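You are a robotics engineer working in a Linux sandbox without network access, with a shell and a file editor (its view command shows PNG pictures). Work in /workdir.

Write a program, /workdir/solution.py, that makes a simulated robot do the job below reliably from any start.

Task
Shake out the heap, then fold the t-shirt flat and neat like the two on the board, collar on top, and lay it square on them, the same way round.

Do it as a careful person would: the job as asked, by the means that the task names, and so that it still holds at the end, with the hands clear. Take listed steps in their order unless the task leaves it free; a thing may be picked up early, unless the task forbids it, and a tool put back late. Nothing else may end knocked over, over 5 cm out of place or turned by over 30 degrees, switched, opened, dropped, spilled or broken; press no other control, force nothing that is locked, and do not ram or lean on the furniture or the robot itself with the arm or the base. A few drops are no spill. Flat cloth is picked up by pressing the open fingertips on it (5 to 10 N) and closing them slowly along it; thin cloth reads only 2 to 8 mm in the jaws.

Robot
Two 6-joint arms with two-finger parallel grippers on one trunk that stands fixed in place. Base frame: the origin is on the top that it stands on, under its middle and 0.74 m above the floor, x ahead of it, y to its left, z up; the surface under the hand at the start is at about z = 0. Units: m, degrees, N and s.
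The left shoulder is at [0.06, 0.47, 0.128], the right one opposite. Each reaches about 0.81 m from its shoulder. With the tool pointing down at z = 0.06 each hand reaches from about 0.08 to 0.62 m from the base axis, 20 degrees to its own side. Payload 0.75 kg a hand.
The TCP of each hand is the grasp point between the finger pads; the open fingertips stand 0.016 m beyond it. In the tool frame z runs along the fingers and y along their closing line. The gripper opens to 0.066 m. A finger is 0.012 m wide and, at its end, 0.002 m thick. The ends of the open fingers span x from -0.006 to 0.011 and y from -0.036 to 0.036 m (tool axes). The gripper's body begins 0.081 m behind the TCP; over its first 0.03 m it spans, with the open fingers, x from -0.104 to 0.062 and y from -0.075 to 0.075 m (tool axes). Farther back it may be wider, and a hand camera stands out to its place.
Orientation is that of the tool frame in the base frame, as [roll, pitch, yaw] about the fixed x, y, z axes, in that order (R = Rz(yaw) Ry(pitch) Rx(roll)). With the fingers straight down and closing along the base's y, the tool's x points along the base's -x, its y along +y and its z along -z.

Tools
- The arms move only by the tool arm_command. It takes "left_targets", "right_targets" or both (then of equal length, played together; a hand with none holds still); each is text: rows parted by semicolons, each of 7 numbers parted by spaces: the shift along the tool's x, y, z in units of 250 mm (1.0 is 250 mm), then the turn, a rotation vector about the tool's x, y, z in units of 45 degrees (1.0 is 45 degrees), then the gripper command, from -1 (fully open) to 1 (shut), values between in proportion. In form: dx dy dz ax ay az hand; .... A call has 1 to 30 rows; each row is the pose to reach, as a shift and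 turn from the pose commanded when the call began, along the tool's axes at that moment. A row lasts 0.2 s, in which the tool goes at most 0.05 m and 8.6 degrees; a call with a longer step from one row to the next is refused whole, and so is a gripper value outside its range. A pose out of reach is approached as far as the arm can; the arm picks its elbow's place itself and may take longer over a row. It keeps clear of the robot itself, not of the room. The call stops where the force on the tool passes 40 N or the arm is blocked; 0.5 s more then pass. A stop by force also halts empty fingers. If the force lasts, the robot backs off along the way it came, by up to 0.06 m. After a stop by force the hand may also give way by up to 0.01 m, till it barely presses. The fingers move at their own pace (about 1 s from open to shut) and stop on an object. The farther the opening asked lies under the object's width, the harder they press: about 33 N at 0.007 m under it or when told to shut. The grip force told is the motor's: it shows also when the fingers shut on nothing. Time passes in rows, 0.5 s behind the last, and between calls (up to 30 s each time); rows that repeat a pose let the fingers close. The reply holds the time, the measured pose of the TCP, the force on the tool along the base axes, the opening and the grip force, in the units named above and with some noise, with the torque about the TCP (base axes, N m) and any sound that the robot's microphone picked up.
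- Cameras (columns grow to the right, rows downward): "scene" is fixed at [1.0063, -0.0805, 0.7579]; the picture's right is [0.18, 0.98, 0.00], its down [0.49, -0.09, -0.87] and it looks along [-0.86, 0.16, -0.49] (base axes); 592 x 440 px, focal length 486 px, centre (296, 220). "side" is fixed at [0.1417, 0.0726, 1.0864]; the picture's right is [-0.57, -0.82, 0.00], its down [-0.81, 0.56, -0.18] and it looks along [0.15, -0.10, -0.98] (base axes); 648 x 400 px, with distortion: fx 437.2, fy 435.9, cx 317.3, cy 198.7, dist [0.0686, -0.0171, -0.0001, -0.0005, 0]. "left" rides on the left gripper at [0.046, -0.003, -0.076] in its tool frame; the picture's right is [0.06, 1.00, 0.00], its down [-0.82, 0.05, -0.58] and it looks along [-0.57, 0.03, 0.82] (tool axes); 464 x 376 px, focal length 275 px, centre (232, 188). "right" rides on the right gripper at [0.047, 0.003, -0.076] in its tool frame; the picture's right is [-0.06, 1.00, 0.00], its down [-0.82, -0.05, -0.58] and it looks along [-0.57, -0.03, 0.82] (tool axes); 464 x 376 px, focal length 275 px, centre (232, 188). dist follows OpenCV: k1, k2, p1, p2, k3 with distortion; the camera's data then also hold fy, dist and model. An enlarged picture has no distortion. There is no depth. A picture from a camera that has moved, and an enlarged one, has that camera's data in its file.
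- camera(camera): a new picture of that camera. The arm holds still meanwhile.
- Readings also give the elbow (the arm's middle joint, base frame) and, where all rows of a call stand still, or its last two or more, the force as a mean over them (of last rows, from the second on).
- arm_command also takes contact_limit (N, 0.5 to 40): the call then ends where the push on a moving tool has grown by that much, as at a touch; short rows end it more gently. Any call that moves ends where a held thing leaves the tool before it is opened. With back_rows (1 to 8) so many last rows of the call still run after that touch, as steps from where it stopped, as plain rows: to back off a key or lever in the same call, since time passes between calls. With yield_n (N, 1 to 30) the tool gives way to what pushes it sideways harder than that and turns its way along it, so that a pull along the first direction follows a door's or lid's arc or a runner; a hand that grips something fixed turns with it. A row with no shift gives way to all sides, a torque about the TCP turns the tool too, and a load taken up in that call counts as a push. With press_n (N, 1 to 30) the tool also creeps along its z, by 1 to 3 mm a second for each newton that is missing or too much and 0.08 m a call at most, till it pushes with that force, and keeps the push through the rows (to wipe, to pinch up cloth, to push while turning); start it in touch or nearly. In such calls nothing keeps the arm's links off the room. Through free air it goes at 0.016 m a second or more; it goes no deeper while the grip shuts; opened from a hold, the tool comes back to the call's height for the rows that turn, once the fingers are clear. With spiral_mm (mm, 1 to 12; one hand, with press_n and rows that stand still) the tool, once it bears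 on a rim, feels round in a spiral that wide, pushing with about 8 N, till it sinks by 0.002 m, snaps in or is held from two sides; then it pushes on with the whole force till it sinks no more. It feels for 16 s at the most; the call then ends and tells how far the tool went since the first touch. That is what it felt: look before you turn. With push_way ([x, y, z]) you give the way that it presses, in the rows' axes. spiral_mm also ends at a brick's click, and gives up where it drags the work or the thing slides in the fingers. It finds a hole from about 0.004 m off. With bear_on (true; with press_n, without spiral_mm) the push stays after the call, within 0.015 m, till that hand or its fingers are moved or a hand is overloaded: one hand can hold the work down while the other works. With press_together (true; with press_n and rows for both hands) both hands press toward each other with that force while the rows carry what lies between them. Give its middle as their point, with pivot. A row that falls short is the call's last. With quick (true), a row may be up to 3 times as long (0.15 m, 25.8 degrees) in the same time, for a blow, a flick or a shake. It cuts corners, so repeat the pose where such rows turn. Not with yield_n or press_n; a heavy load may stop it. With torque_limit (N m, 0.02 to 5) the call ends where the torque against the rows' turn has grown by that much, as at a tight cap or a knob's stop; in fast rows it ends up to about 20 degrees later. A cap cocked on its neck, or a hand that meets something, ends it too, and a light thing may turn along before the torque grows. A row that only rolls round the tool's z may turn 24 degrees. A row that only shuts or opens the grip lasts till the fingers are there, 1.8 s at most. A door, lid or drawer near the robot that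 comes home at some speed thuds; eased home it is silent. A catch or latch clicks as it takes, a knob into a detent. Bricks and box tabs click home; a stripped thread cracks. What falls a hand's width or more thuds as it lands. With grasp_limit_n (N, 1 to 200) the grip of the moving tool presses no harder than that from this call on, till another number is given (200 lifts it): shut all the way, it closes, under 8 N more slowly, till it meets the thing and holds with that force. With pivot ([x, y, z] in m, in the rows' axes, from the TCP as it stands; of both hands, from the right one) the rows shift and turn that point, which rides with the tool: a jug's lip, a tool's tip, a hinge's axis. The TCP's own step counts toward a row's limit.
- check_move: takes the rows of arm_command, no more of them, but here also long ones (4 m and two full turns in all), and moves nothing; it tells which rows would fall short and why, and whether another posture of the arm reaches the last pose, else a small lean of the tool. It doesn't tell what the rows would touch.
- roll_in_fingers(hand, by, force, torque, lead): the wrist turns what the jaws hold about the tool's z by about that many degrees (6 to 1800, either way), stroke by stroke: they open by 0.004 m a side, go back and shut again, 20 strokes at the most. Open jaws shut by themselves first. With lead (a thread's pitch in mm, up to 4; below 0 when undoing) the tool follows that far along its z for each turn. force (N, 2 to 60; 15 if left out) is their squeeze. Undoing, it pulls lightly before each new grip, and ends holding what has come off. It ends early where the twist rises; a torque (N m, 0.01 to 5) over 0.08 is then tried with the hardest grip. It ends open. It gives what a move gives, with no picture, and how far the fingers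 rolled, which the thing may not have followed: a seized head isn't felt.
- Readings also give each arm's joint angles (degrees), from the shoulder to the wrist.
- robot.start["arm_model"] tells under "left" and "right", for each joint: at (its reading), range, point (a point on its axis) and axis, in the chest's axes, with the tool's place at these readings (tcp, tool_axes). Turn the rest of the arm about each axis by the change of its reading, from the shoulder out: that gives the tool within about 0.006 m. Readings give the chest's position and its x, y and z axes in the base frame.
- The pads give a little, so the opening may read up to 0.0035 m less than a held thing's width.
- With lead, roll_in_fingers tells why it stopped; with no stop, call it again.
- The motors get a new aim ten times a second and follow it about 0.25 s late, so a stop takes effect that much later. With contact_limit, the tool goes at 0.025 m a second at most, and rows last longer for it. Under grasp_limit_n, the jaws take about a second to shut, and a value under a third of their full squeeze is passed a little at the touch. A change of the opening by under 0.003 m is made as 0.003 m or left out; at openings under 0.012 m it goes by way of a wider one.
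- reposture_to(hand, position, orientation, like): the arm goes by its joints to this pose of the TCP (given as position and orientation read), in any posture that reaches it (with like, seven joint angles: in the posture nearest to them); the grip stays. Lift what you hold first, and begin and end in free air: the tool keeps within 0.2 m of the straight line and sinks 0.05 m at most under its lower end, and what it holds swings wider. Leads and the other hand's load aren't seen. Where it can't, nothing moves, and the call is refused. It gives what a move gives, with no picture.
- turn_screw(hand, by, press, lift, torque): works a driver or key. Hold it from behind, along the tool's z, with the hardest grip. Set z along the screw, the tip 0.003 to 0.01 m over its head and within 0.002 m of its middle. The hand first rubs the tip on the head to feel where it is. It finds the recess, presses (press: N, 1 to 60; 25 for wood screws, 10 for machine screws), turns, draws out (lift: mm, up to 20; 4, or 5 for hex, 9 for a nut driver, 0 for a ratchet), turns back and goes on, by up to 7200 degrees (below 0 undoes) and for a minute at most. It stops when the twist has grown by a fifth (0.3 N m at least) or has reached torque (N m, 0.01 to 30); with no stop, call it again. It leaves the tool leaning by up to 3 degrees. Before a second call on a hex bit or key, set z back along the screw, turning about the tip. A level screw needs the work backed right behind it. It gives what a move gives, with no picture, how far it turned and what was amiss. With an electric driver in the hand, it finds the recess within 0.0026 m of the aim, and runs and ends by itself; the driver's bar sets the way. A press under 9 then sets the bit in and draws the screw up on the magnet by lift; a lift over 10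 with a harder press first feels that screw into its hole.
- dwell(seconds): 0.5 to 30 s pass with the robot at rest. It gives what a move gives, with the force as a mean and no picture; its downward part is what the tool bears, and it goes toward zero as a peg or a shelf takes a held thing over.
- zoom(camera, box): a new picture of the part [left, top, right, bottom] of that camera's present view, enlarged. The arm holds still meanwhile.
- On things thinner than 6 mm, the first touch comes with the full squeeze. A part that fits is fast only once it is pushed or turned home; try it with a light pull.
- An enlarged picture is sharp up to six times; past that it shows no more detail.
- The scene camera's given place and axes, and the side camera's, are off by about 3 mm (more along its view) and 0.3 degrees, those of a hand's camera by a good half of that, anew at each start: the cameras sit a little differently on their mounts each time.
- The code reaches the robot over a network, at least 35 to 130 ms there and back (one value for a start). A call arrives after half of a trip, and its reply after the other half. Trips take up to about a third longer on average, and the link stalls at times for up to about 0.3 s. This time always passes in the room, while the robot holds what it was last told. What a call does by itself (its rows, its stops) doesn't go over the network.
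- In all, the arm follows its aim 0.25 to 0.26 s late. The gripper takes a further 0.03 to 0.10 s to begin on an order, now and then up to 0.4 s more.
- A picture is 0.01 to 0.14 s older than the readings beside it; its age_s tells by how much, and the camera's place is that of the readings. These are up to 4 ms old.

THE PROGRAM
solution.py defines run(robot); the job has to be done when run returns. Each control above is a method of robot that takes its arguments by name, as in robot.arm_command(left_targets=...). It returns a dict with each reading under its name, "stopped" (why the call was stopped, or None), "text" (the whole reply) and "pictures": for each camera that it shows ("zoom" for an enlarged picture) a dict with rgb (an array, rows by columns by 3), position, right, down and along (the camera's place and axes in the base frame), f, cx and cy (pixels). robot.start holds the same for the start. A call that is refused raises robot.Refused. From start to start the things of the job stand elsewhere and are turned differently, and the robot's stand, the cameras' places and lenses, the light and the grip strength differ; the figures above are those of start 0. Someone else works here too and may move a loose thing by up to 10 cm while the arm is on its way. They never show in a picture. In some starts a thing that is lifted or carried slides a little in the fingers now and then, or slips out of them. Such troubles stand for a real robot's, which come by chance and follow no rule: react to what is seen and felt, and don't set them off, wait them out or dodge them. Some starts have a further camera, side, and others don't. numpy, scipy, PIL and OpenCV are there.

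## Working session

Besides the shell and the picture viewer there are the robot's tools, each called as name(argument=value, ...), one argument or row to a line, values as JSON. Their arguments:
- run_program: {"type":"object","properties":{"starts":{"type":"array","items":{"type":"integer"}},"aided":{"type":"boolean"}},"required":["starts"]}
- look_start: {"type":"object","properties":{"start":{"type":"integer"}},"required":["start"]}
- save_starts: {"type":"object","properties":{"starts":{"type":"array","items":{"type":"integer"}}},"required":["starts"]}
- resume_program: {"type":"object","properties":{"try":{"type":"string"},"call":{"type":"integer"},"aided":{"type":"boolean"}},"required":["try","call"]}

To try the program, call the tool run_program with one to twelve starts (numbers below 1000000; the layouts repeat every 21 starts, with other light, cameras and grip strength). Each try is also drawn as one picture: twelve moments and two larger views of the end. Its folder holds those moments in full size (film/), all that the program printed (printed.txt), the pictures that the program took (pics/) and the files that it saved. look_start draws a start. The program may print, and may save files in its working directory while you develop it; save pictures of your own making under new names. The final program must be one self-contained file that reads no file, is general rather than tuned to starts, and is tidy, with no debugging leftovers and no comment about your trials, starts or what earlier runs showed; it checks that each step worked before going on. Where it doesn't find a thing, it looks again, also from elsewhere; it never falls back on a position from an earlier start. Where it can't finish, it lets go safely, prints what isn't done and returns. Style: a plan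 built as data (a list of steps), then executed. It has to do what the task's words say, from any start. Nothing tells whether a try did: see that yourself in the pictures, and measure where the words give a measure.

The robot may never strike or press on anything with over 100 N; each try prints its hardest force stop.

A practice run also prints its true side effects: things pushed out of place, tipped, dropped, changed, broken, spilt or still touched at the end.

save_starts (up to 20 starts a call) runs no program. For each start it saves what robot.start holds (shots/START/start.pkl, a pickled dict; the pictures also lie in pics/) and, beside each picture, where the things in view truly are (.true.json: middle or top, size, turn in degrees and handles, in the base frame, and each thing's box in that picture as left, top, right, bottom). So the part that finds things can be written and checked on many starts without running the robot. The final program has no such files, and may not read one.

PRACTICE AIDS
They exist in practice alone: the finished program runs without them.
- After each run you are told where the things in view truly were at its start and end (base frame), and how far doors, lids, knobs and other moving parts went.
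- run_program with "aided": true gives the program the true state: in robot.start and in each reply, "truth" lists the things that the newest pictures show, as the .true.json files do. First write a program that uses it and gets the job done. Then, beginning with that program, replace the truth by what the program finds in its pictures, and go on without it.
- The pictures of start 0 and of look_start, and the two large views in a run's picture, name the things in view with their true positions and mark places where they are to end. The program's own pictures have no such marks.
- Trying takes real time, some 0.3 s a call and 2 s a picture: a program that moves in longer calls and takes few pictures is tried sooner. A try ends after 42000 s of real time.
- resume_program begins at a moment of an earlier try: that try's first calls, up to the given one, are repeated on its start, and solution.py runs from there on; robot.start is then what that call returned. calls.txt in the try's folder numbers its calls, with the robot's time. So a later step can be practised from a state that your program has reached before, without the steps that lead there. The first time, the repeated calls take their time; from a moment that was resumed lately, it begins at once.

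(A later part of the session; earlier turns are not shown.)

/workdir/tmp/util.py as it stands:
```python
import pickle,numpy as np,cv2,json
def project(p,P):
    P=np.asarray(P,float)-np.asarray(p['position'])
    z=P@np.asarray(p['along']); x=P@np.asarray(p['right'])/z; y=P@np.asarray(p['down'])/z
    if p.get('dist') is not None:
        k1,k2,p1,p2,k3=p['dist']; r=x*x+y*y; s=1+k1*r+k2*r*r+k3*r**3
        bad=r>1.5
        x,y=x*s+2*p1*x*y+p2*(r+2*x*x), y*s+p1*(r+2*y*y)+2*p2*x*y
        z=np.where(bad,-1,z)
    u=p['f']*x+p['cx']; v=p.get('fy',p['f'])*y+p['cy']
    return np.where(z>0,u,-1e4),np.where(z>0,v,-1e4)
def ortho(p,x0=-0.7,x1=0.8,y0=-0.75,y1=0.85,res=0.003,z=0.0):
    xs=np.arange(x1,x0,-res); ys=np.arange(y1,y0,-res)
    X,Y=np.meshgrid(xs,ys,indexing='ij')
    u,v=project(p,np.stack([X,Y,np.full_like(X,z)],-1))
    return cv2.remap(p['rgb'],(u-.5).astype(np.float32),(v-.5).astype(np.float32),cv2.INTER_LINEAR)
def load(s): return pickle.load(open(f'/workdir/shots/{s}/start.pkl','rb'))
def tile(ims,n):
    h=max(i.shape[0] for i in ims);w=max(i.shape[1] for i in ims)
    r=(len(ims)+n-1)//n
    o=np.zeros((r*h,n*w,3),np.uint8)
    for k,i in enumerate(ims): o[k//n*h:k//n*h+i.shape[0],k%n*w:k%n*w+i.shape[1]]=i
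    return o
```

```bash
cd /workdir; cat src/e_hands.py
```

```text
RUN_UP = 0.29  # it takes that far to lay the doubled shirt down
PARK = {'left': pose((0.31, 0.52, 0.28), opening=JAWS), 'right': pose((0.27, -0.48, 0.28), opening=JAWS)}


def stop(places, speed=0.25, turn=0, point=(0, 0)):
    """A place for each hand on a route. The jaws turn by turn, and the fingers point that many degrees aside."""
    return dict(places=places, speed=speed, turn=turn, point=np.asarray(point))


def line_turn(before, after):
    """How far the line between the hands turns."""
    return wrap(bearing(np.subtract(after['left'][:2], after['right'][:2])) - bearing(np.subtract(before['left'][:2], before['right'][:2])))


def abreast(frame, width, t, z):
    """Places for the two hands side by side in a frame, each at its own t and z if two are given."""
    return dict(zip(HANDS, raised(frame.place(np.column_stack([(-width / 2, width / 2), np.broadcast_to(t, 2)])), z)))


def lengthwise(frame, s, z, span):
    """Places for the two hands on a line along the shirt: the left at the hem, the right at the shoulder."""
    return abreast(Frame(frame.place((s, FOLD_GRIPS.mean())), frame.angle + 90), span, 0, z)


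class Hands:
    """Pinches, carries and lets go of cloth, in poses that keep clear of the robot and the room."""

    def __init__(self, arms, eyes):
        self.arms, self.eyes = arms, eyes

    def holding(self):
        return [hand for hand in HANDS if self.arms.holds(hand)]

    def check(self, hands):
        if not all(self.arms.holds(hand) for hand in hands):
            raise Trouble('the cloth slipped out')

    def cheapest(self, options):
        """Of each hand's poses with their costs, the cheapest with room to spare, and the cost."""
        short = {}
        for hand, (poses, costs) in options.items():
            gap = clearance(hand, poses, self.arms.room)
            costs = costs + 60 * np.maximum(0.025 - gap, 0) + 1000 * (gap < 0)
            best = np.argsort(costs)[:24]
            short[hand] = poses[best], costs[best]
        picks = np.array(list(itertools.product(*(range(len(costs)) for _, costs in short.values()))))
        poses = {hand: short[hand][0][picks[:, i]] for i, hand in enumerate(short)}
        total = sum(short[hand][1][picks[:, i]] for i, hand in enumerate(short))
        if len(short) == 2:
            gap = gap_between(poses)
            total = total + 60 * np.maximum(0.04 - gap, 0) + 1000 * (gap < 0.012)
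        if total.min() >= 1000:
            raise Trouble('there is no room for the hands')
        return {hand: poses[hand][total.argmin()] for hand in poses}, total.min()

    def pinches(self, targets, ends=None, turn=0, leeway=90, surface=0.0, kept=()):
        """Poses that pinch at each hand's (place, way of closing) and can go on, turning, to its end; and their cost."""
        options = {hand: (self.arms.aim[hand][None], np.zeros(1)) for hand in kept}
        for hand, (place, way) in targets.items():
            twist, lean, flip = np.array(list(itertools.product(range(-leeway, leeway + 1, 15), range(-45, 46, 9), (0, 180)))).T
            closing = raised(heading(bearing(way) + twist + flip), 0)
            fingers = Rotation.from_rotvec(closing * lean[:, None], degrees=True).apply((0, 0, -1))
            poses = poses_from(hand, raised(place, surface + 0.004), np.stack([np.cross(closing, fingers), closing, fingers], -1), PINCH)
            later = poses[:, ROLL] - turn + (wrap(azimuth(hand, ends[hand]) - azimuth(hand, place)) if ends else 0)
            options[hand] = poses, abs(twist) / 35 + abs(lean) / 25 + (poses[:, ROLL] / 130) ** 2 + (later / 130) ** 4
        poses, cost = self.cheapest(options)
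        return {hand: poses[hand] for hand in targets}, cost

    def pinch(self, poses, view):
        """Press the open fingertips on the cloth and shut them, once it is sure that the cloth still lies as in the view."""
        high, low = ({hand: changed(p, z=p[Z] + height) for hand, p in poses.items()} for height in (0.15, 0.035))
        self.arms.move(*self.release(poses), leg(high, 0.7, swing=True), leg(low, 0.4))
        if not self.holding() and self.eyes.has_moved(view, poses.values()):
            raise Miss('the shirt was moved')
        down = {hand: changed(p, xy=2 * p[:2] - self.arms.measured(hand)[:2], z=p[Z] + 0.002) for hand, p in poses.items()}
        shut = {hand: changed(p, opening=0) for hand, p in down.items()}
        self.arms.move(leg(down, 0.12), leg(down, rows=3), leg(shut), press_n=7)
        if set(poses) - set(self.holding()):
            raise Miss('a pinch caught no cloth')

    def route(self, stops, start=None):
        """Legs through the stops, and their cost. The jaws of two hands turn with the line between them."""
        last, legs, total = dict(start or self.arms.aim), [], 0
        twisted = dict.fromkeys(HANDS, 0)
        tilt, share, twist = np.array(list(itertools.product(range(-50, 121, 5), (0, 0.5, 1), (0, -20, 20, -45, 45, -80, 80, -120, 120)))).T
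        for places, speed, turn, point in (s.values() for s in stops):
            options, rolls = {}, {}
            for hand, place in places.items():
                lean, forward = Frame((0, 0), azimuth(hand, place)).local(point)
                rolls[hand] = last[hand][ROLL] - twisted[hand] + wrap(azimuth(hand, place) - azimuth(hand, last[hand])) - turn
                poses = changed(np.tile(pose(place), (len(tilt), 1)), tilt=tilt, lean=lean * share, roll=rolls[hand] + twist)
                costs = abs(twist) / 30 + abs(tilt - last[hand][TILT]) / 90 + abs(lean) * (1 - share) / 35
                options[hand] = poses, costs + abs(tilt - forward - max(200 * place[Z] - 40, 0)) / 35
            poses, cost = self.cheapest(options)
            twisted.update({hand: poses[hand][ROLL] - rolls[hand] for hand in poses})
            legs.append(leg(poses, speed))
            last.update(poses)
            total += cost
        return legs, total

    def carry(self, stops, exact=False):
        """Carry the cloth through the stops. To end exactly, halt short of the last and make up for how far the arms are off."""
        legs, _ = self.route(stops)
        if exact:
            before, last = [self.arms.aim, *(stretch['poses'] for stretch in legs)][-2:]
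            legs[-1] = dict(legs[-1], poses={hand: p + (before[hand] - p) * 0.03 / distance(before[hand][:3], p[:3]) for hand, p in last.items()})
            self.arms.move(*legs)
            taut = unit(self.arms.aim['left'][:3] - self.arms.aim['right'][:3]) * (len(last) == 2)
            for hand, p in last.items():
                off = self.arms.aim[hand][:3] - self.arms.measured(hand)[:3]
                p[:3] += off - (off @ taut) * taut
            legs = [leg(last, 0.1)]
        self.arms.move(*legs)
        self.check(stops[0]['places'])

    def hoist(self, places):
        """Lift the cloth, let it hang from the places, and shake it."""
        now = {hand: self.arms.aim[hand][:3] for hand in places}
        turn = line_turn(now, places) if len(places) == 2 else 0
        clear = {hand: raised(p[:2], max(p[Z], 0.16)) for hand, p in now.items()}
        half = {hand: (clear[hand] + places[hand]) / 2 for hand in places}
        for hand, place in half.items():
            place[:2] += heading(azimuth(hand, place)) * max(0.23 - distance(place[:2], SHOULDER[hand][:2]), 0)
        legs, _ = self.route([stop(clear, 0.35), stop(half, 0.5, turn / 2), stop(places, 0.5, turn / 2)])
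        up = legs[-1]['poses']
        down = {hand: changed(p, z=p[Z] - 0.12) for hand, p in up.items()}
        self.arms.move(*legs, *[leg(down, 0.7), leg(up, 0.7)] * 2)
        self.check(places)

    def release(self, hands):
        """Legs that open the jaws and rise out of the cloth."""
        here = {hand: changed(self.arms.aim[hand], opening=max(self.arms.aim[hand][OPENING], PINCH)) for hand in hands}
        legs = [leg(here)] if any(self.arms.aim[hand][OPENING] == 0 for hand in hands) else []
        if any(p[Z] < 0.15 for p in here.values()):
            back = {hand: p - pose(0.035 * tool_axes(hand, p[None])[0, :, 2] - (0, 0, 0.005)) for hand, p in here.items()}
            legs += [leg(back, 0.2), leg({hand: changed(p, z=max(p[Z], 0.17)) for hand, p in back.items()}, 0.6)]
        return legs

    def park(self, hands=HANDS):
        """Let go and get out of the cameras' way."""
        if any(distance(self.arms.aim[hand][:3], PARK[hand][:3]) > 0.01 for hand in hands):
            self.arms.move(*self.release(hands), leg({hand: PARK[hand] for hand in hands}, 0.7, swing=True))


class Sites:
    """Finds the places on the table that leave the most room for each piece of work."""

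    def __init__(self, eyes):
        self.room, self.sweep = eyes.room, eyes.sweep
        self.off_robot = 4 * np.min([distance(GRID, 0) - MAST[0][2], *(distance(GRID, foot[:2]) - 0.08 for foot in SHOULDER.values())], 0)
        self.access = {hand: self.access_map(hand) for hand in HANDS}
        self.reach = {hand: 0.75 - distance(GRID, SHOULDER[hand][:2]) for hand in HANDS}
        self.middle = GRID.reshape(-1, 2)[np.min([self.room, *self.access.values()], 0).argmax()]

    def access_map(self, hand):
        """How deep each place lies in the part of the table where the hand can pinch."""
        places = raised(GRID[3::6, 3::6].reshape(-1, 2), 0.005)
        good = np.zeros(len(places), bool)
        for tilt, roll in ((0, 0), (0, 90), (20, 0), (40, 0)):
            good |= clearance(hand, np.hstack([places, np.tile((tilt, 0, roll, 0), (len(places), 1))]), []) > 0
        return np.minimum(2 * depth_in(np.kron(good.reshape(CELLS // 6, -1), np.ones((6, 6))) > 0), self.room - 0.015)

    def roomiest(self, needs, angles, reach):
        """The frame that best meets needs of (map, local places, least depth), and the margin that is left."""
        def rate(place):
            margins = [lookup(field, place(points)).min(1) - least for field, points, least in needs]
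            return -0.01 * np.log(np.exp(np.divide(margins, -0.01).clip(-50, 50)).sum(0))

        frame, _ = best_frame(rate, self.middle, angles, reach, 0.025)
        return best_frame(rate, frame.origin, frame.angle + np.arange(-6, 7, 3), 0.02, 0.005)

    @functools.cache
    def lane(self, hand, length):
        """Where one hand can trail that length of cloth along the table. It ends at the origin, and t runs to the tail."""
        tail = lattice(0.06, 0.09, 0.045) + (0, length - 0.02)
        return self.roomiest([(self.room, np.vstack([tail, lattice(0.05, 0.1, 0.05) + (0, 0.18)]), 0), (self.room, (0, 0), 0.03),
                              (self.access[hand], (0, 0), 0), (self.reach[hand], (0, length), 0.02),
                              (self.access[other(hand)], tail, 0)], range(-70, 1, 10) if hand == 'left' else range(40, 111, 10), 0.4)[0]

    @functools.cache
    def landing(self, width):
        """Where both hands can draw the shirt out. They end on either side of the origin, and t runs to the tail."""
        corner = (0.24 if width < 0.33 else 0.15, 0.28)
        needs = [(self.off_robot, lattice(width / 2, 0.1, 0.02) + (0, 0.1), 0), (self.sweep, lattice(0.16, 0.15, 0.05) + (0, 0.2), -0.025),
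                 (self.sweep, np.add(corner, [(0, 0), (0, 0.12)]), 0.01), (self.room, (-0.11, 0.28), -0.01),
                 (self.access['right'], corner, 0), (self.access['left'], corner, 0)]
        for hand, s in zip(HANDS, (-width / 2, width / 2)):
            needs += [(self.access[hand], (s, 0), 0), (self.room, (s, 0), 0), (self.reach[hand], (s, 0.36), 0.02),
                      (-3 * self.reach[hand], lattice(0.01, 0.15, 0.05) + (s, 0.2), -3 * 0.58)]
        return self.roomiest(needs, range(5, 46, 10), 0.25)[0]

    def berth(self):
        """Where the shirt can lie flat, its hem toward the left arm, so that its near side can be pinched."""
        body = lattice(0.16, 0.21, 0.04)
        needs = [(self.off_robot, body, 0), (self.sweep, np.vstack([body, (-0.25, 0.12)]), -0.015)]
        for hand, t, end in zip(HANDS, FOLD_GRIPS, (HEM_GRIPS[0], SLEEVE_GRIPS[1])):
            needs += [(self.access[hand], [(SIDE_FOLD, t), (SIDE_FOLD - 0.04, t), end], 0.02)]
        return self.roomiest(needs, range(-75, -44, 10), 0.15)[0]

    def strip(self):
        """Where the shirt can be laid down from its near side fold, and then be taken by its middle."""
        needs = [(self.room, lattice(0.11, 0.22, 0.04), 0), (self.sweep, (0.13, 0.12), 0),
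                 (-self.reach['left'], lattice(0.12, 0.001, 0.04) + (0, -0.2), -0.56)]
        for hand, s, t in zip(HANDS, (-0.09, 0.09), FOLD_GRIPS):
            needs += [(self.access[hand], [(0.09, t), (s, -0.02)], 0.02), (self.reach[hand], (-0.11, t), 0.05)]
        return self.roomiest(needs, range(-60, -19, 10), 0.15)[0]

    def dock(self):
        """Where both hands can draw the fold of the doubled shirt toward the passage beside the mast. t runs to the collar."""
        needs = [(self.room, lattice(0.11, 0.13, 0.04) + (0, 0.13), 0), (self.reach['right'], (0.09, RUN_UP), 0.05),
                 (GRID[..., 0], (0.09, 0), 0.015), (-GRID[..., 0], (0.09, 0), -0.065), (GRID[..., 1], (0.09, 0), 0.085),
                 (-self.reach['left'], lattice(0.001, 0.1, 0.05) + (-0.09, 0.1), -0.57)]
        return self.roomiest(needs, [8], 0.25)[0]
```

```bash
cd /workdir; cat src/f_job.py
```

```text
HEAP_TOP, HEAP_AREA = 0.09, 0.05
TURN_HEIGHT, LENGTH = 0.197, 0.238  # the hands turn back at that height to make the second side fold; the cross fold is that far from the collar
DRAWBAR = 0.21  # a towed bundle swings like a trailer of that length
STRETCH, LEAN_BACK, HANG, EDGE = 0.006, 35, 0.26, 0.02
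FAR_END, INWARD_COST, FLAW = 0.12, 6, 1


def require(condition, complaint):
    if not condition:
        raise Trouble(complaint)


def cheapest_of(plan, choices, complaint='there is no way to take hold of the shirt'):
    """Of the choices that can be planned, the plan that costs least. A plan begins with its cost."""
    plans = []
    for choice in choices:
        with contextlib.suppress(Trouble):
            plans.append(plan(*choice))
    require(plans, complaint)
    return min(plans, key=lambda plan: plan[0])


def tow_path(start, goal, hitch, room):
    """Places along which to pull a bundle by a hitch so that it swings from its frame into the goal's; and its angles there."""
    first, last, bar = start.place(hitch), goal.place(hitch), bearing(hitch) - 90
    bends = lattice(70, 70, 5) + bearing(last - first)
    arms = 0.38 * distance(first, last) * heading(bends)
    share = np.linspace(0, 1, 25)[:, None, None]
    paths = (1 - share) ** 2 * ((1 + 2 * share) * first + 3 * share * arms[:, 0]) + share ** 2 * ((3 - 2 * share) * last - 3 * (1 - share) * arms[:, 1])
    angles, steering = [np.full(len(bends), float(start.angle))], []
    for step in np.diff(paths, axis=0):
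        steering.append(wrap(bearing(step) - bar - angles[-1]))
        angles.append(angles[-1] + np.degrees(np.sin(np.radians(steering[-1])) * distance(step, 0) / DRAWBAR))
    angles = np.array(angles)
    s, t = (lattice(*FOLDED / 2, 0.06) - hitch).T[..., None, None, None]
    lack = np.maximum(0.01 - lookup(room, paths + s * heading(angles - 90) + t * heading(angles)).min(0), 0)
    best = np.argmin(abs(wrap(angles[-1] - goal.angle)) / 2 + (np.square(steering) / 400).mean(0) + 60 * lack.sum(0))
    return paths[::4, best], angles[::4, best]


class Job:
    """The steps of the job. Each checks its result and raises Trouble if it falls short."""

    def __init__(self, robot):
        self.arms = Arms(robot)
        self.eyes = Eyes(robot, self.arms)
        self.hands = Hands(self.arms, self.eyes)
        self.tried = []

    def look(self, height=0.005):
        self.hands.park()
        self.view = self.eyes.look(height)
        return self.view

    def survey(self):
        self.hands.park()
        self.eyes.survey()
        self.sites = Sites(self.eyes)
        self.berth, self.strip, self.dock = self.sites.berth(), self.sites.strip(), self.sites.dock()

    def pick_up(self):
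        """Take a heap by its top. Take a shirt that lies lower, or a heap that was missed, by a corner."""
        def plan(hand, tip, surface):
            poses, cost = self.hands.pinches({hand: (tip.grip, tip.inward)}, surface=surface)
            tries = sum(distance(place, tip.grip) < 0.04 for place in self.tried)
            return cost / 10 - tip.boldness + tries + distance(tip.grip, SHOULDER[hand][:2]), poses, tip

        if len(self.tried) % 3 == 0 and area(self.look(HEAP_TOP / 2).cloth) < HEAP_AREA:
            top = GRID.reshape(-1, 2)[depth_in(self.view.cloth).argmax()]
            choices = itertools.product(HANDS, [Tip(top, (0, 0))], [HEAP_TOP])
        else:
            choices = itertools.product(HANDS, tips(self.look()), [0])
        _, poses, tip = cheapest_of(plan, choices)
        self.tried.append(tip.grip)
        self.hands.pinch(poses, self.view)

    def trail(self, length):
        """Shake the shirt in one hand and trail it along the table. It hangs about that long."""
        self.hands.park([other(self.holder)])
        self.tail = lane = self.sites.lane(self.holder, length)
        self.hands.hoist({self.holder: raised(lane.place((0, length - 0.1)), length + 0.13)})
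        self.hands.carry([stop({self.holder: raised(lane.place((0, length)), length + 0.03)}, 0.4),
                          stop({self.holder: raised(lane.origin, 0.07)}, 0.3)])
        self.view = self.eyes.look()

    def shake_out(self):
        """Pick the shirt up, unless it still hangs from a hand, and shake it; then shake it by the corner that hung lowest."""
        if not any(self.arms.aim[hand][Z] > 0.12 for hand in self.hands.holding()):
            self.pick_up()
        self.holder = self.hands.holding()[0]
        self.trail(0.33 if len(self.tried) == 1 else 0.46)
        self.regrip(self.holder)
        self.trail(0.48)

    def regrip(self, keeper):
        """Take the corner that trails farthest, at best while the keeper holds on."""
        def plan(kept, tip):
            free, held, far = other(kept), self.arms.aim[kept][:2], self.tail.local(tip.place)[1]
            require(far > 0.08 and distance(tip.grip, held) > 0.15 and lookup(self.eyes.room, tip.grip) > 0, 'no corner trails')
            turn = wrap(125 - bearing(tip.grip - held) + 180 * (free == 'right'))
            poses, cost = self.hands.pinches({free: (tip.grip, tip.inward)}, turn=turn, kept=[kept])
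            return cost / 20 - tip.boldness - 2 * far + 0.3 * (kept != keeper), free, poses

        _, self.holder, poses = cheapest_of(plan, itertools.product(self.hands.holding(), tips(self.view)))
        self.hands.pinch(poses, self.view)

    def lay(self, landing, width, drop, rises=(0, 0), tail=1):
        """Hang the shirt from both hands, that far apart and each higher by its rise, shake it, and draw it onto the table.
        It hangs that far down, must not touch too soon, and trails from the landing along t or, with a tail of -1, against it."""
        def aloft(height):
            shifts = itertools.product(np.arange(-0.1, 0.11, 0.02), np.arange(0, 0.3, 0.01), (0, -12, -24))
            for aside, short, turn in sorted(shifts, key=lambda shift: np.abs(shift) @ (1.5, 1, 0.002)):
                frame = Frame(landing.place((aside, tail * (0.42 - short))), landing.angle + turn)
                there = abreast(frame, width, 0, np.add(height, rises))
                reached = all(distance(p, SHOULDER[hand]) < 0.76 and distance(p[:2], SHOULDER[hand][:2]) > 0.23 for hand, p in there.items())
                ahead = frame.local((0, 0))[1] < -0.025
                if reached and ahead and lookup(self.eyes.sweep, frame.place(lattice(0.15, 0.01, 0.05))).min() > -0.025:
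                    return there, 0.42 - short
            raise Trouble('there is no room to hang the shirt')

        self.hands.hoist(aloft(max(drop + 0.04, 0.47))[0])
        start, travel = aloft(drop + 0.02)
        above = abreast(landing, width, 0, np.add(max(drop - 1.05 * travel, 0.06), rises))
        ends = abreast(landing, width, np.multiply(rises, -0.5 * tail), np.add(0.03, np.multiply(rises, tail < 0)))
        self.hands.carry([stop(start, 0.3, line_turn(self.arms.aim, start)), stop(above, 0.25, line_turn(start, above)), stop(ends, 0.2)])
        self.tail, self.unseen = landing, landing.local(GRID)[..., 1] * tail < 0.02

    def spread(self):
        """Change grips, corner by corner, till the shirt lies open."""
        for kept in ('left', 'left', 'right', 'left', 'right'):
            self.regrip(kept)
            width = min(round(distance(self.arms.aim['left'][:3], self.arms.aim['right'][:3]), 2), 0.52)
            self.lay(self.sites.landing(width), width, 0.37 if width > 0.42 else 0.49)
            self.view = self.eyes.look()
            self.shirt = Shirt(self.view, None, self.unseen)
            if self.shirt.is_open():
                return
        raise Trouble('the shirt does not open')

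    def hold(self, places, way, ends, leeway=90):
        """The cost and the pinches of taking the shirt at two places, closing that way, to bring them to their ends."""
        places = dict(zip(HANDS, places))
        require(all(lookup(self.eyes.room, place) > 0.005 for place in places.values()), 'those places are not on the free table')
        turn = line_turn(places, ends)
        require(abs(turn) < 125, 'the arms would cross')
        poses, cost = self.hands.pinches({hand: (place, way) for hand, place in places.items()}, ends, turn, leeway)
        return cost, poses

    def by_side(self, side, tail, hem, sleeve):
        """Plan to lay the shirt in its berth from one side, which ends near the mast if the tail is 1 and far from it if -1."""
        places = self.shirt.side_grip(side, HEM_GRIPS, hem), self.shirt.side_grip(side, SLEEVE_GRIPS, sleeve)
        s, t = np.transpose([HEM_GRIPS[hem], SLEEVE_GRIPS[sleeve]])
        landing = Frame(self.berth.place((s[0] if tail > 0 else -FAR_END, t.mean())), self.berth.angle + 90)
        cost, poses = self.hold(places, self.shirt.axes[0], abreast(landing, np.ptp(t), 0, 0))
        cost += 15 * (self.shirt.face_up != (side == tail)) + INWARD_COST * (tail > 0) + (2 + 10 * (tail > 0)) * sleeve + 4 * hem
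        return cost, poses, self.berth, (landing, np.ptp(t), s[0] + SLEEVE[:, 0].max(), s - s[0], tail)

    def by_hem(self, side):
        """Plan to lay the shirt out from its hem, with the corner on that side in the left hand."""
        width = 2 * HEM_GRIPS[0, 0]
        landing = self.sites.landing(width)
        places = [self.shirt.hem_corner(corner).grip for corner in (side, -side)]
        cost, poses = self.hold(places, self.shirt.axes[1], abreast(landing, width, 0, 0))
        return cost + 30 + 3 * (self.shirt.face_up == (side < 0)), poses, Frame(landing.place((0, 0.17)), landing.angle), (landing, width, 0.43)

    def by_fold(self):
        """The pinches that take the shirt by its side fold, if it lies face up and that side lies flat."""
        require(self.shirt.face_up, 'the shirt lies face down')
        places, flaws = self.shirt.side_fold()
        require(abs(flaws).max() < FLAW, 'its side does not lie flat')
        across = heading(bearing(places[1] - places[0]) + 90)
        return self.hold(places, across, lengthwise(self.strip, SIDE_FOLD, 0, np.ptp(FOLD_GRIPS)), 15)[1]

    def ready(self):
        """Lay the shirt out afresh till it lies face up and can be taken by its side fold."""
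        choices = [(Job.by_side, *choice) for choice in itertools.product((-1, 1), (-1, 1), range(2), range(3))]
        choices += [(Job.by_hem, -1), (Job.by_hem, 1)]
        for _ in range(6):
            self.shirt = Shirt(self.look(), self.shirt, self.unseen)
            require(self.shirt.is_open(), 'the shirt does not lie open')
            with contextlib.suppress(Trouble):
                return self.by_fold()
            _, poses, expected, how = cheapest_of(lambda plan, *choice: plan(self, *choice), choices)
            self.hands.pinch(poses, self.view)
            self.lay(*how)
            self.shirt = expected
        raise Trouble('the shirt does not come to lie face up')

    def fold_sides(self):
        """Hang the shirt from one side fold and lay it down to and fro, which folds both sides under."""
        self.hands.pinch(self.ready(), self.view)
        span = max(distance(self.arms.aim['left'][:3], self.arms.aim['right'][:3]), np.ptp(FOLD_GRIPS)) + STRETCH
        at, back = functools.partial(lengthwise, self.strip, span=span), -LEAN_BACK * self.strip.axes[0]
        self.hands.hoist(at(0.11, 0.48))
        self.hands.carry([stop(at(0.13, 0.385), 0.2)])
        self.hands.carry([stop(at(-SIDE_FOLD, TURN_HEIGHT), 0.15)], exact=True)
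        self.hands.carry([stop(at(-0.025, 0.13), 0.15, point=back / 2), stop(at(SIDE_FOLD - CREST, 0.018), 0.15, point=back)], exact=True)
        self.bundle, self.size, jutting = box(self.look().cloth, self.strip.angle)
        require(abs(self.size[0] - FOLDED[0]) < 0.022 and jutting[0] < 0.02, 'the sides are not folded in neatly')

    def fold_across(self):
        """Hang the shirt from its middle and draw it down with the hem half underneath. The left hand holds on."""
        strip, size, _ = box(self.look().cloth, self.bundle.angle)
        fold, dock, width = Frame(strip.place((0, size[1] / 2 - LENGTH)), strip.angle), self.dock, size[0] - 2 * EDGE
        turn = wrap(dock.angle - fold.angle)
        grips = {hand: (place[:2], fold.axes[1]) for hand, place in abreast(fold, width, 0, 0).items()}
        self.hands.pinch(self.hands.pinches(grips, abreast(dock, width, 0.1, 0), turn, leeway=0)[0], self.view)
        width += STRETCH
        stops, steps = [stop(abreast(fold, width, 0, HANG), 0.15)], int(abs(turn) / 35) + 1
        for share in np.arange(1, steps + 1) / steps:
            frame = Frame(fold.origin + (dock.place((0, RUN_UP)) - fold.origin) * share, fold.angle + turn * share)
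            stops.append(stop(abreast(frame, width, 0, HANG + (0.245 - HANG) * share), 0.15, turn / steps))
        self.hands.carry(stops)
        back = LEAN_BACK * dock.axes[1]
        self.hands.carry([stop(abreast(dock, width, 0.06, 0.055), 0.13, point=back / 2), stop(abreast(dock, width, 0, 0.025), 0.1, point=back / 2)])
        self.hands.park(['right'])
        self.hitch = np.array([-width / 2, CREST - FOLDED[1] / 2])
        self.bundle, self.size, jutting = box(self.eyes.look(0.012).cloth, dock.angle)
        require(abs(self.size - FOLDED).max() < 0.022 and jutting.max() < 0.02, 'the shirt is not folded square')
        self.bundle = Frame(self.arms.aim['left'][:2] - self.hitch @ dock.axes, dock.angle)

    def glimpse(self, place, back, height, aside=0):
        """Look at a place with the left hand's camera, from nearer its shoulder."""
        spot = Frame(place, azimuth('left', place)).place((aside, -back))
        there = {'left': pose(raised(spot, height), tilt=-8, opening=JAWS)}
        self.arms.move(leg(there, 0.5, swing=True), leg(there, rows=2))
        return Glimpse(self.eyes.sight('left', PILE_TOP - 0.005), self.eyes.tint, self.arms.measured('left')[:3], place)

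    def find_pile(self):
        """Find the pile with the left hand's camera, first where the fixed cameras saw other cloth."""
        guesses = sorted((GRID[blob].mean(0) for blob in blobs(self.eyes.elsewhere & grown(self.eyes.top, 0.1), 0.004)), key=np.linalg.norm)
        guesses = [place for place in guesses if distance(place, SHOULDER['left'][:2]) < 0.65][:1]
        for guess in guesses + [SHOULDER['left'][:2] + 0.45 * heading(angle) for angle in (-135, -165, -110)]:
            with contextlib.suppress(Trouble):
                middle = self.glimpse(guess, 0.2, 0.27).middle
                views = ((0.2, 0.27, 0.08), (0.2, 0.27, -0.08), (0.15, 0.12, 0))
                self.note_pile(fit_pile([self.glimpse(middle, *view) for view in views])[0])
                return self.hands.park()
        raise Trouble('the pile is not found')

    def note_pile(self, pile):
        self.pile = pile
        low = (abs(pile.local(GRID)) < FOLDED / 2 + 0.09).all(-1)
        self.arms.room = [(self.eyes.room, PILE_TOP), (depth_in(self.eyes.table | low), CLUTTER)]

    def stack(self):
        """Tow the folded shirt onto the pile by the corner that the left hand holds."""
        places, angles = tow_path(self.bundle, self.pile, self.hitch, self.sites.off_robot / 4)
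        heights = [PILE_TOP + 0.03] * (len(places) - 2) + [PILE_TOP + 0.018]
        self.hands.carry([stop({'left': raised(place, z)}, 0.12, turn, LEAN_BACK / 2 * heading(angle))
                          for place, z, turn, angle in zip(places[1:], heights, np.diff(angles), angles[1:])], exact=True)
        self.arms.move(*self.hands.release(['left']))

    def inspect(self):
        for view in ((0.2, 0.27, 0.08), (0.2, 0.27, -0.08), (0.15, 0.15, 0)):
            self.glimpse(self.pile.origin, *view)


# The steps: what each does, how, and the step to go back to if it goes wrong.
PLAN = [('look the table over', Job.survey, 0),
        ('shake out the heap', Job.shake_out, 1),
        ('spread the shirt', Job.spread, 1),
        ('fold the sides under', Job.fold_sides, 1),
        ('find the pile', Job.find_pile, 4),
        ('fold the shirt across', Job.fold_across, 1),
        ('lay the shirt on the pile', Job.stack, 1),
        ('check the pile', Job.inspect, 7)]
SETBACKS = 14


def run(robot):
    job, index, setbacks = Job(robot), 0, 0
    while index < len(PLAN) and setbacks <= SETBACKS:
        name, step, fallback = PLAN[index]
        try:
            step(job)
            index += 1
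        except Trouble as trouble:
            print(f'Could not {name}: {trouble}.')
            setbacks += 1
            if not isinstance(trouble, Miss) or step is Job.spread:
                index = fallback
    with contextlib.suppress(Trouble):
        job.hands.park()
    print('Not done: ' + ', '.join(name for name, *_ in PLAN[index:]) + '.' if index < len(PLAN) else 'Done.')
```

```bash
cd /workdir; cat tmp/reh.py dev/shim.py dev/build.py sim/h.py sim/whole.py
```

```text
"""rehearse all motions of fold stage without cloth"""
import sys,pickle,time,traceback,os; os.environ['OPENBLAS_NUM_THREADS']='1'; sys.path[:0]=['/workdir/sim']
from h import build
import numpy as np
PILES=[(-.30,.14,29),(-.215,.145,53),(-.22,.17,58),(-.24,.16,37),(-.34,.15,41),(-.27,.21,50),(-.27,.16,28),(-.33,.2,38),(-.27,.086,50),(-.3,.17,56),(-.3,.2,20),(-.3,.16,24),(-.28,.235,25),(-.29,.07,57),(-.24,.157,53),(-.2,.1,50),(-.27,.22,73),(-.34,.19,55),(-.255,.23,48),(-.33,.17,48),(-.31,.22,18)]
class Rob:
    def __init__(s,n): s.start=pickle.load(open(f"/workdir/shots/{n}/start.pkl",'rb'))
    def camera(s,camera): return s.start
def one(n):
    G=build(); out=[]; globals().update({k:G[k] for k in('Frame','HANDS','Trouble')})
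    job=G['Job'](Rob(n)); A=job.arms; job.hands.park=lambda *a:0; job.survey(); del job.hands.park; S=job.sites; worst=[9,'']; room0=A.room; rows_n=[0]
    def send(rows,options):
        allr={h:rows.get(h,np.tile(A.aim[h],(len(next(iter(rows.values()))),1))) for h in HANDS}; rows_n[0]+=len(allr['left'])+1.5
        for nm,g in [(h,G['clearance'](h,rows[h],A.room)) for h in rows]+[('gap',G['gap_between'](allr))]:
            if g.min()<worst[0]: p=allr.get(nm,allr['left'])[g.argmin()]; worst[:]=g.min(),f"{nm[0]}:{[f.name for f in traceback.extract_stack()[-4:-2]]}{p[:3].round(2)}{p[3:6].round().astype(int)}".replace("'",'')
        for h,p in rows.items(): A.aim[h]=p[-1].copy()
    A.send=send; A.measured=lambda h:A.aim[h]; A.holds=lambda h:A.aim[h][6]==0; job.eyes.has_moved=lambda *a:False; job.eyes.look=lambda *a:type('V',(),{'cloth':0})
    job.view=None; ch=job.hands.cheapest; why=['']
    def ch2(o):
        try: return ch(o)
        except Trouble:
            why[0]=' '.join(f"{h[0]}{p[0,:3].round(2)} {G['clearance'](h,p,A.room).max()*1000:.0f}/{G['clearance'](h,p,[]).max()*1000:.0f} r{abs(p[:,5]).min():.0f}" for h,(p,c) in o.items()); raise
    job.hands.cheapest=ch2
    for tail in(-1,1):
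        stage='berth'; worst[:]=9,''; A.room=room0; rows_n[0]=0
        try:
            job.hands.park(); f=job.berth
            class Sh(Frame):
                face_up=True
                def side_fold(s): return s.place([(.1075,-.2),(.1075,.184)]),np.zeros(1)
                def side_grip(s,side,g,i): return s.place(g[i]*(side,1))
            job.shirt=Sh(f.origin,f.angle); c,poses,_,how=G['cheapest_of'](job.by_side,[(1,tail,i,j) for i in range(2) for j in range(3)]); job.hands.pinch(poses,None)
            job.lay(*how); job.hands.park(); job.shirt=Sh(f.place((-.04*(tail<0),0)),f.angle)
            stage='zpinch'; poses=job.by_fold(); job.ready=lambda:poses; st=job.strip; G['box']=lambda m,a:(st,np.array([.215,.44]) if abs(a-st.angle)<.01 else np.array([.215,.244]),np.zeros(2))
            stage='z'; job.fold_sides(); x,y,a=PILES[n%21]; job.note_pile(Frame((x,y),a))
            stage='across'; job.fold_across(); stage='stack'; p,an=G['tow_path'](job.bundle,job.pile,job.hitch,S.off_robot/4); job.stack(); job.hands.park()
            out.append(f'ok {worst[0]*1000:.0f}'+(worst[1] if worst[0]<0 else '')+f' a{an[-1]-a:.0f} {rows_n[0]*.2:.0f}s')
        except Trouble as e: out.append(f'FAIL {stage} {str(e)[-9:]} {[f.name for f in traceback.extract_tb(e.__traceback__)][-4]} {why[0]}')
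    return f'{n} '+' | '.join(out)
if __name__=='__main__':
    from multiprocessing import Pool
    with Pool(2) as p: print('\n'.join(p.map(one,[int(a) for a in sys.argv[1:]] or range(21),1)))


# ---- development shim
import json, sys, time, traceback
_run, _LOG, _T0 = run, open('log.txt', 'w'), time.time()
def say(*a): print(*a, file=_LOG, flush=True)
def r3(v, n=3): return np.round(np.asarray(v, float), n).tolist()
class TimeUp(BaseException): pass
class Logged:
    def __init__(s, robot):
        s.r, s.start, s.Refused, s.n, s.cpu, s.t, s.last = robot, robot.start, robot.Refused, 0, time.process_time(), 0, robot.start
    def __getattr__(s, name):
        def call(**k):
            if time.time() - _T0 > CAP * 60 and not FINISHING[0]: raise TimeUp()
            cpu = time.process_time() - s.cpu; s.n += 1
            try: r = getattr(s.r, name)(**k)
            except s.Refused as e: s.n -= 1; say('REFUSED', name, e); raise
            finally: s.cpu = time.process_time()
            s.t = r.get('time_s', s.t); s.last = r
            where = '/'.join(f.name for f in traceback.extract_stack()[:-1] if f.name not in ('run', 'call', 'send', 'move', '<module>', 'w', '<listcomp>', 'co2'))
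            where = where.split('/')[-3:]
            o = f"[{s.n} t={s.t:.1f} w={time.time()-_T0:.0f} cpu={cpu:.2f}] {name} {'/'.join(where)} " + ' '.join(f'{a}={v.count(";")+1 if a.endswith("targets") else v}' for a, v in k.items())
            if r.get('stopped'): o += f" STOP={r['stopped']}"
            for h in HANDS:
                if h + '_targets' in k:
                    o += f"\n     {h[0]} p={r[h+'_position']} o={r[h+'_orientation']} F={r[h+'_contact_force']} op={r[h+'_opening']} gf={r[h+'_grip_force']} q={[round(q) for q in r[h+'_joint angles']]}"
            if name == 'arm_command':
                extra = [l for l in r['text'].splitlines() if not l.startswith(('left_', 'right_', 'time_s', 'chest')) and l.strip()]
                if extra: o += '\n     TEXT ' + ' | '.join(extra)[:400]
            say(o)
            for t in r.get('truth') or []:
                if t['name'].endswith('t-shirt') and 'own_corners' in t and (name != 'camera' or k['camera'] != 'side'):
                    say('     TRUTH', json.dumps({a: t.get(a) for a in ('own_corners', 'neck', 'top_z', 'lies_open')}))
            return r
        return call
FINISHING = [False]
def run(robot):
    G = globals()
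    c = robot.start['pictures']['scene']['position'] if 'scene' in robot.start.get('pictures', {}) else (0, 0)
    V = VARIANTS.get((round(float(c[0]), 3), round(float(c[1]), 3)), {}); G.update(V); say('variant', V); print('variant', V)
    R = Logged(robot)
    for t in robot.start.get('truth') or []: say('START', t)
    def snap():
        if SNAP: R.camera(camera='scene')
    def after(cls, name, fn):
        old = getattr(cls, name)
        def w(self, *a, **k):
            o = old(self, *a, **k); fn(self, o, *a); return o
        setattr(cls, name, w)
    def sent(self, o, rows, options):
        for h, p in rows.items(): say(f'     {h[0]} aim={r3(p[-1,:3])} {r3(p[-1,3:6],0)} got={r3(self.measured(h)[:3])} {r3(self.measured(h)[3:6],0)}')
    after(Arms, 'send', sent)
    after(Hands, 'hoist', lambda *a: snap())
    after(Hands, 'carry', lambda self, o, *a: snap() if sys._getframe(2).f_code.co_name not in ('lay', 'trail') else 0)
    after(Shirt, '__init__', lambda s, o, *a: say(f'  SHIRT n={R.n} o={r3(s.origin)} a={s.angle:.1f} up={s.face_up} sure={s.sure:.2f} shown={s.shown:.2f} lack={s.lacking:.2f} cov={s.covered:.2f} stray={s.stray:.2f} open={s.is_open()} smax={s.edge[:,0].max():.3f}'))
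    after(Job, 'survey', lambda s, o: say(f'  BERTH {r3(s.berth.origin)} {s.berth.angle}'))
    after(Job, 'note_pile', lambda s, o, p: say(f'  PILE {r3(p.origin)} {p.angle:.1f}'))
    bx = G['box']
    def box2(*a):
        o = bx(*a); say(f'  BOX n={R.n} o={r3(o[0].origin)} a={o[0].angle:.1f} size={r3(o[1])} jut={r3(o[2])}'); return o
    G['box'] = box2
    req = G['require']
    def soft(c, m):
        if not c and sys._getframe(1).f_code.co_name in SOFT: say('  SOFT', m); print('soft:', m)
        else: req(c, m)
    G['require'] = soft
    def staged(name, fn):
        def w(job):
            say(f'== {name} t={R.t:.0f} n={R.n}')
            try: fn(job)
            except Trouble as e:
                say('  TROUBLE', e, '/'.join(f'{f.name}:{f.lineno}' for f in traceback.extract_tb(e.__traceback__)[1:])); print(f't={R.t:.0f} n={R.n}', end=' '); snap(); raise
        return w
    for i, (name, fn, *rest) in enumerate(PLAN):
        w = staged(name, fn); setattr(Job, fn.__name__, staged(name, getattr(Job, fn.__name__))); PLAN[i] = (name, getattr(Job, fn.__name__), *rest)
    try: _run(R)
    except TimeUp: print('TIME UP'); say('TIME UP')
    except Exception: say(traceback.format_exc()); print(traceback.format_exc()[-600:])
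    FINISHING[0] = True
    for cam in robot.start['pictures']:
        if cam in ('side', 'scene'): R.camera(camera=cam)
    print(f't={R.t:.0f} calls={R.n} wall={(time.time()-_T0)/60:.0f} min')
"""python dev/build.py final | dev CAP=.. SOFT=.. [start:K=V,K=V ...]"""
import sys,os,pickle
src='\n\n\n'.join(open('/workdir/src/'+f).read().strip('\n') for f in sorted(os.listdir('/workdir/src')) if f.endswith('.py'))+'\n'
if sys.argv[1]!='final':
    o=dict(CAP=150,SOFT=(),SNAP=True); V={}
    for a in sys.argv[2:]:
        if a.split(':')[0].isdigit():
            n,v=a.split(':',1); c=pickle.load(open(f'/workdir/shots/{n}/start.pkl','rb'))['pictures']['scene']['position']
            V[round(float(c[0]),3),round(float(c[1]),3)]=eval(f'dict({v})')
        else: k,v=a.split('=',1); o[k]=eval(v)
    src+=open('/workdir/dev/shim.py').read()+''.join(f'{k} = {v!r}\n' for k,v in o.items())+f'VARIANTS = {V!r}\n'
open('/workdir/solution.py','w').write(src); compile(src,'solution.py','exec'); print(len(src.splitlines()),'lines')
"""stand-in harness: python h.py FIRST LAST flat|heap|strip start:seed ... [K=V ...]"""
import sys,os,time,traceback,pickle
os.environ['OPENBLAS_NUM_THREADS']='1'
sys.path[:0]=['/workdir/sim','/workdir/tmp']
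import numpy as np,cv2
cv2.setNumThreads(1)
from fake import Fake
from util import tile
def build(over={}):
    G={}
    for f in sorted(os.listdir('/workdir/src')):
        if f.endswith('.py'): exec(compile(open('/workdir/src/'+f).read(),f,'exec'),G)
    G.update(over); return G
def play(start,seed,state,first,last,over={},cl={},film=False):
    G=build(over); par=dict(bend=.008,comp=.12,shear=1.); par.update(cl)
    r=Fake(start,seed,None,film=film,**par); job=G['Job'](r); ims=[]; log=[]
    def snap(tag,c=(.13,.1),w=.8):
        a=r.top(c,w,over.get('PX',200)).copy(); cv2.putText(a,f'{start}:{seed} {tag} {r.t:.0f}',(2,11),0,.38,(255,255,0),1); ims.append(a)
    req=G['require']
    def soft(c,m):
        if not c and sys._getframe(1).f_code.co_name in('fold_sides','fold_across') and not over.get('STRICT'): log.append('!'+m)
        else: req(c,m)
    G['require']=soft
    co=G['cheapest_of']
    def co2(plan,choices,*m):
        why=[]
        def p2(*c):
            try: o=plan(*c); why.append(round(float(o[0]),1)); return o
            except G['Trouble'] as e: why.append(str(e)[-14:]); raise
        try: return co(p2,choices,*m)
        finally:
            if over.get('WHY') : log.append(why)
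    G['cheapest_of']=co2
    ch=G['Hands'].cheapest
    def ch2(self,options):
        try: return ch(self,options)
        except G['Trouble']:
            if over.get('WHY',0)>1: log.append({h:(p[0,:3].round(2).tolist(),round(float(G['clearance'](h,p,self.arms.room).max()),3),round(float(abs(p[:,5]).min()))) for h,(p,c) in options.items()})
            raise
    G['Hands'].cheapest=ch2
    for nm in('lay','trail'):
        def w(self,*a,_f=getattr(G['Job'],nm),_n=nm): _f(self,*a); snap(_n)
        setattr(G['Job'],nm,w)
    ok=True
    try:
        job.survey(); log.clear()
        if state is not None:
            state(r.c,job)
            for i in range(30): r.c.step()
            if first>1: job.view=job.eyes.look(); job.unseen=job.view.cloth&False; job.shirt=G['Shirt'](job.view,None,job.unseen)
        for i in range(first,last+1):
            name,fn,_=G['PLAN'][i]
            if fn.__name__=='find_pile':
                if over.get('TRUEPILE',1): job.note_pile(G['Frame'](r.pile[:2]-r.A['left']['off'][:2],r.pyaw+90))
                else: fn(job); log.append(f"pile err {np.round((job.pile.origin-r.pile[:2]+r.A['left']['off'][:2])*1000)} {G['wrap'](job.pile.angle-r.pyaw-90):.1f}")
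                continue
            fn(job)
            if i>=6: snap('end',r.pile[:2],.45); log.append(str(r.score()))
            elif i>2: snap(name[:14]); log.append(f'size {job.size.round(3)}')
    except G['Trouble'] as e:
        ok=False; log.append('TROUBLE '+str(e)+' @'+'/'.join(f'{f.name}:{f.lineno}' for f in traceback.extract_tb(e.__traceback__)[1:])); snap('trouble')
    return dict(ok=ok,log=log,ims=ims,r=r,job=job,G=G)
def parse(av):
    over={};cl={};jobs=[]
    for a in av:
        if '=' in a:
            k,v=a.split('='); (cl if k in('bend','mu','mug','th','shear','comp','slip','side','ghost','double') else over)[k]=eval(v)
        else: jobs.append(tuple(map(int,a.split(':'))))
    return over,cl,jobs
def one(a):
    (start,seed),first,last,mode,over,cl=a; t0=time.time(); rg=np.random.RandomState(seed)
    def flat(c,job):
        ang=[115,-60,25,205][seed%4]+rg.uniform(-8,8); c.flat([(.2,.12),(.2,.13),(.23,.17),(.2,.15)][seed%4],ang,up=bool(seed//4%2))
    try: o=play(start,seed,flat if mode=='flat' else None,first,last,over,cl,film=over.get('FILM',0))
    except Exception: return f'{start}:{seed} CRASH '+traceback.format_exc()[-700:],[],[]
    r=o['r']; return f"{start}:{seed} t={r.t:.0f} awake={r.awake:.0f} calls={r.calls} wall={time.time()-t0:.0f} {o['log']} {r.notes[:5]}",o['ims'],[a for t,a in r.film or []]
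if __name__=='__main__':
    from multiprocessing import Pool
    first,last,mode=int(sys.argv[1]),int(sys.argv[2]),sys.argv[3]; over,cl,jobs=parse(sys.argv[4:])
    with Pool(2) as p: res=p.map(one,[(j,first,last,mode,over,cl) for j in jobs],1)
    n=max(max(len(x[1]) for x in res),1); ims=[]
    for t,a,f in res: print(t); ims+=a+[np.zeros((1,1,3),'u1')]*(n-len(a))
    if n<=4: n*=2
    cv2.imwrite('/workdir/tmp/'+over.get('OUT','o')+'.png',tile(ims,n)[...,::-1])
    if res[0][2]: cv2.imwrite('/workdir/tmp/f.png',tile(res[0][2][:63],9)[...,::-1])
import sys,os
os.environ['OPENBLAS_NUM_THREADS']='1'
sys.path[:0]=['/workdir/sim','/workdir/tmp']
from fake import Fake
import numpy as np
os.chdir('/workdir/tmp'); G={}; exec(compile(open('/workdir/solution.py').read(),'solution.py','exec'),G)
G['HEAP_TOP']=.035; G['SETBACKS']=3
r=Fake(int(sys.argv[1]),int(sys.argv[2]),None,ghost=2,bend=.008,comp=.12); G['run'](r); print(r.notes,r.score())
```

```bash
cd /workdir/tmp; sed -i 's/\[f.name for f in traceback.extract_tb(e.__traceback__)\]\[-4\]/"\/".join([f.name for f in traceback.extract_tb(e.__traceback__)][1:4])/' reh.py; python - <<'E'
import re
s=open('reh.py').read()
s=s.replace('''out.append(f'FAIL {stage} {str(e)[-9:]} {"/".join([f.name for f in traceback.extract_tb(e.__traceback__)][1:4])} {why[0]}')''','''w='/'.join([f.name for f in traceback.extract_tb(e.__traceback__)][1:4]); out.append(f'FAIL {stage} {str(e)[-9:]} {w} {why[0]}')''')
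open('reh.py','w').write(s)
E
tail -7 reh.py | cut -c1-260; time python reh.py
```

```text
            stage='across'; job.fold_across(); stage='stack'; p,an=G['tow_path'](job.bundle,job.pile,job.hitch,S.off_robot/4); job.stack(); job.hands.park()
            out.append(f'ok {worst[0]*1000:.0f}'+(worst[1] if worst[0]<0 else '')+f' a{an[-1]-a:.0f} {rows_n[0]*.2:.0f}s')
        except Trouble as e: w='/'.join([f.name for f in traceback.extract_tb(e.__traceback__)][1:4]); out.append(f'FAIL {stage} {str(e)[-9:]} {w} {why[0]}')
    return f'{n} '+' | '.join(out)
if __name__=='__main__':
    from multiprocessing import Pool
    with Pool(2) as p: print('\n'.join(p.map(one,[int(a) for a in sys.argv[1:]] or range(21),1)))
0 ok -8r:[fold_across, park][0.04 0.09 0.17][ 5  0 19] a9 54s | ok -8r:[fold_across, park][0.04 0.09 0.17][ 5  0 19] a9 55s
1 FAIL berth the hands lay/carry/route l[0.29 0.38 0.06] -23/96 r1 r[0.46 0.1  0.15] 64/74 r2 | ok -8r:[fold_across, park][0.04 0.09 0.17][ 5  0 19] a1 56s
2 FAIL berth the hands lay/carry/route l[0.29 0.35 0.06] -13/96 r3 r[0.45 0.06 0.15] 81/91 r1 | ok -8r:[fold_across, park][0.04 0.09 0.17][ 5  0 19] a-0 56s
3 FAIL berth the hands lay/carry/route l[0.29 0.34 0.03] -2/66 r3 r[0.46 0.05 0.12] 71/102 r8 | ok -8r:[fold_across, park][0.04 0.09 0.17][ 5  0 19] a4 56s
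4 ok -6r:[fold_across, park][0.04 0.09 0.17][ 5  0 20] a-0 55s | ok -6r:[fold_across, park][0.04 0.09 0.17][ 5  0 20] a-0 55s
5 ok -8l:[one, stack][-0.4   0.19  0.17][  0   6 -88] a-0 53s | ok -8l:[one, stack][-0.4   0.19  0.17][  0   6 -88] a-0 54s
6 FAIL berth the hands lay/carry/route l[0.33 0.43 0.06] -37/96 r0 r[0.56 0.2  0.15] -1000/-1000 r17 | ok -1l:[one, stack][-0.41  0.19  0.11][ -5   2 -94] a8 58s
7 ok -7l:[one, stack][-0.46  0.21  0.17][ 10   4 -80] a0 55s | ok -7l:[one, stack][-0.46  0.21  0.17][ 10   4 -80] a0 55s
8 ok -5l:[lay, carry][0.22 0.36 0.05][  0   0 -13] a8 54s | ok 4 a8 54s
9 ok -2r:[fold_across, park][0.04 0.09 0.06][15  0  0] a-0 55s | ok -2r:[fold_across, park][0.04 0.09 0.06][15  0  0] a-0 55s
10 ok -5l:[look, park][-0.08  0.1   0.17][  0   0 -90] a7 55s | ok -5l:[look, park][-0.08  0.1   0.17][  0   0 -90] a7 55s
11 ok -1r:[fold_across, park][0.04 0.09 0.06][15  0  0] a10 55s | ok -1r:[fold_across, park][0.04 0.09 0.06][15  0  0] a10 55s
12 ok -8r:[fold_across, park][0.04 0.09 0.17][ 5  0 20] a-0 56s | ok -8r:[fold_across, park][0.04 0.09 0.17][ 5  0 20] a-0 54s
13 FAIL berth the hands lay/carry/route l[0.33 0.44 0.06] -37/96 r3 r[0.56 0.21 0.15] -1000/-1000 r17 | FAIL berth the shirt lay/aloft l[0.33 0.44 0.06] -37/96 r3 r[0.56 0.21 0.15] -1000/-1000 r17
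14 FAIL berth the hands lay/carry/route l[0.27 0.37 0.06] -8/96 r7 r[0.46 0.1  0.15] 62/72 r6 | ok 2 a-0 56s
15 FAIL berth the hands lay/carry/route l[0.3  0.34 0.06] -13/96 r3 r[0.45 0.06 0.15] 83/93 r1 | ok 5 a13 56s
16 ok -6r:[fold_across, park][0.04 0.09 0.17][ 5  0 20] a-7 54s | ok -6r:[fold_across, park][0.04 0.09 0.17][ 5  0 20] a-7 54s
17 ok -1r:[fold_across, pinch][0.1  0.04 0.15][-9 -2 13] a-0 54s | ok -1r:[fold_across, pinch][0.1  0.04 0.15][-9 -2 13] a-0 55s
18 FAIL berth the hands lay/carry/route l[0.31 0.49 0.06] -37/96 r12 r[0.56 0.27 0.15] -1000/-1000 r17 | FAIL berth the shirt lay/aloft l[0.31 0.49 0.06] -37/96 r12 r[0.56 0.27 0.15] -1000/-1000 r17
19 ok -0l:[lay, carry][0.2  0.37 0.06][2 0 9] a0 55s | ok -0r:[look, park][ 0.29 -0.04  0.06][  5   0 -97] a0 56s
20 ok -4l:[lay, carry][0.21 0.37 0.05][  0   0 -28] a5 56s | ok -2r:[fold_across, park][0.04 0.09 0.06][15  0  0] a5 55s
real	0m28.154s
user	0m53.108s
sys	0m0.755s
```

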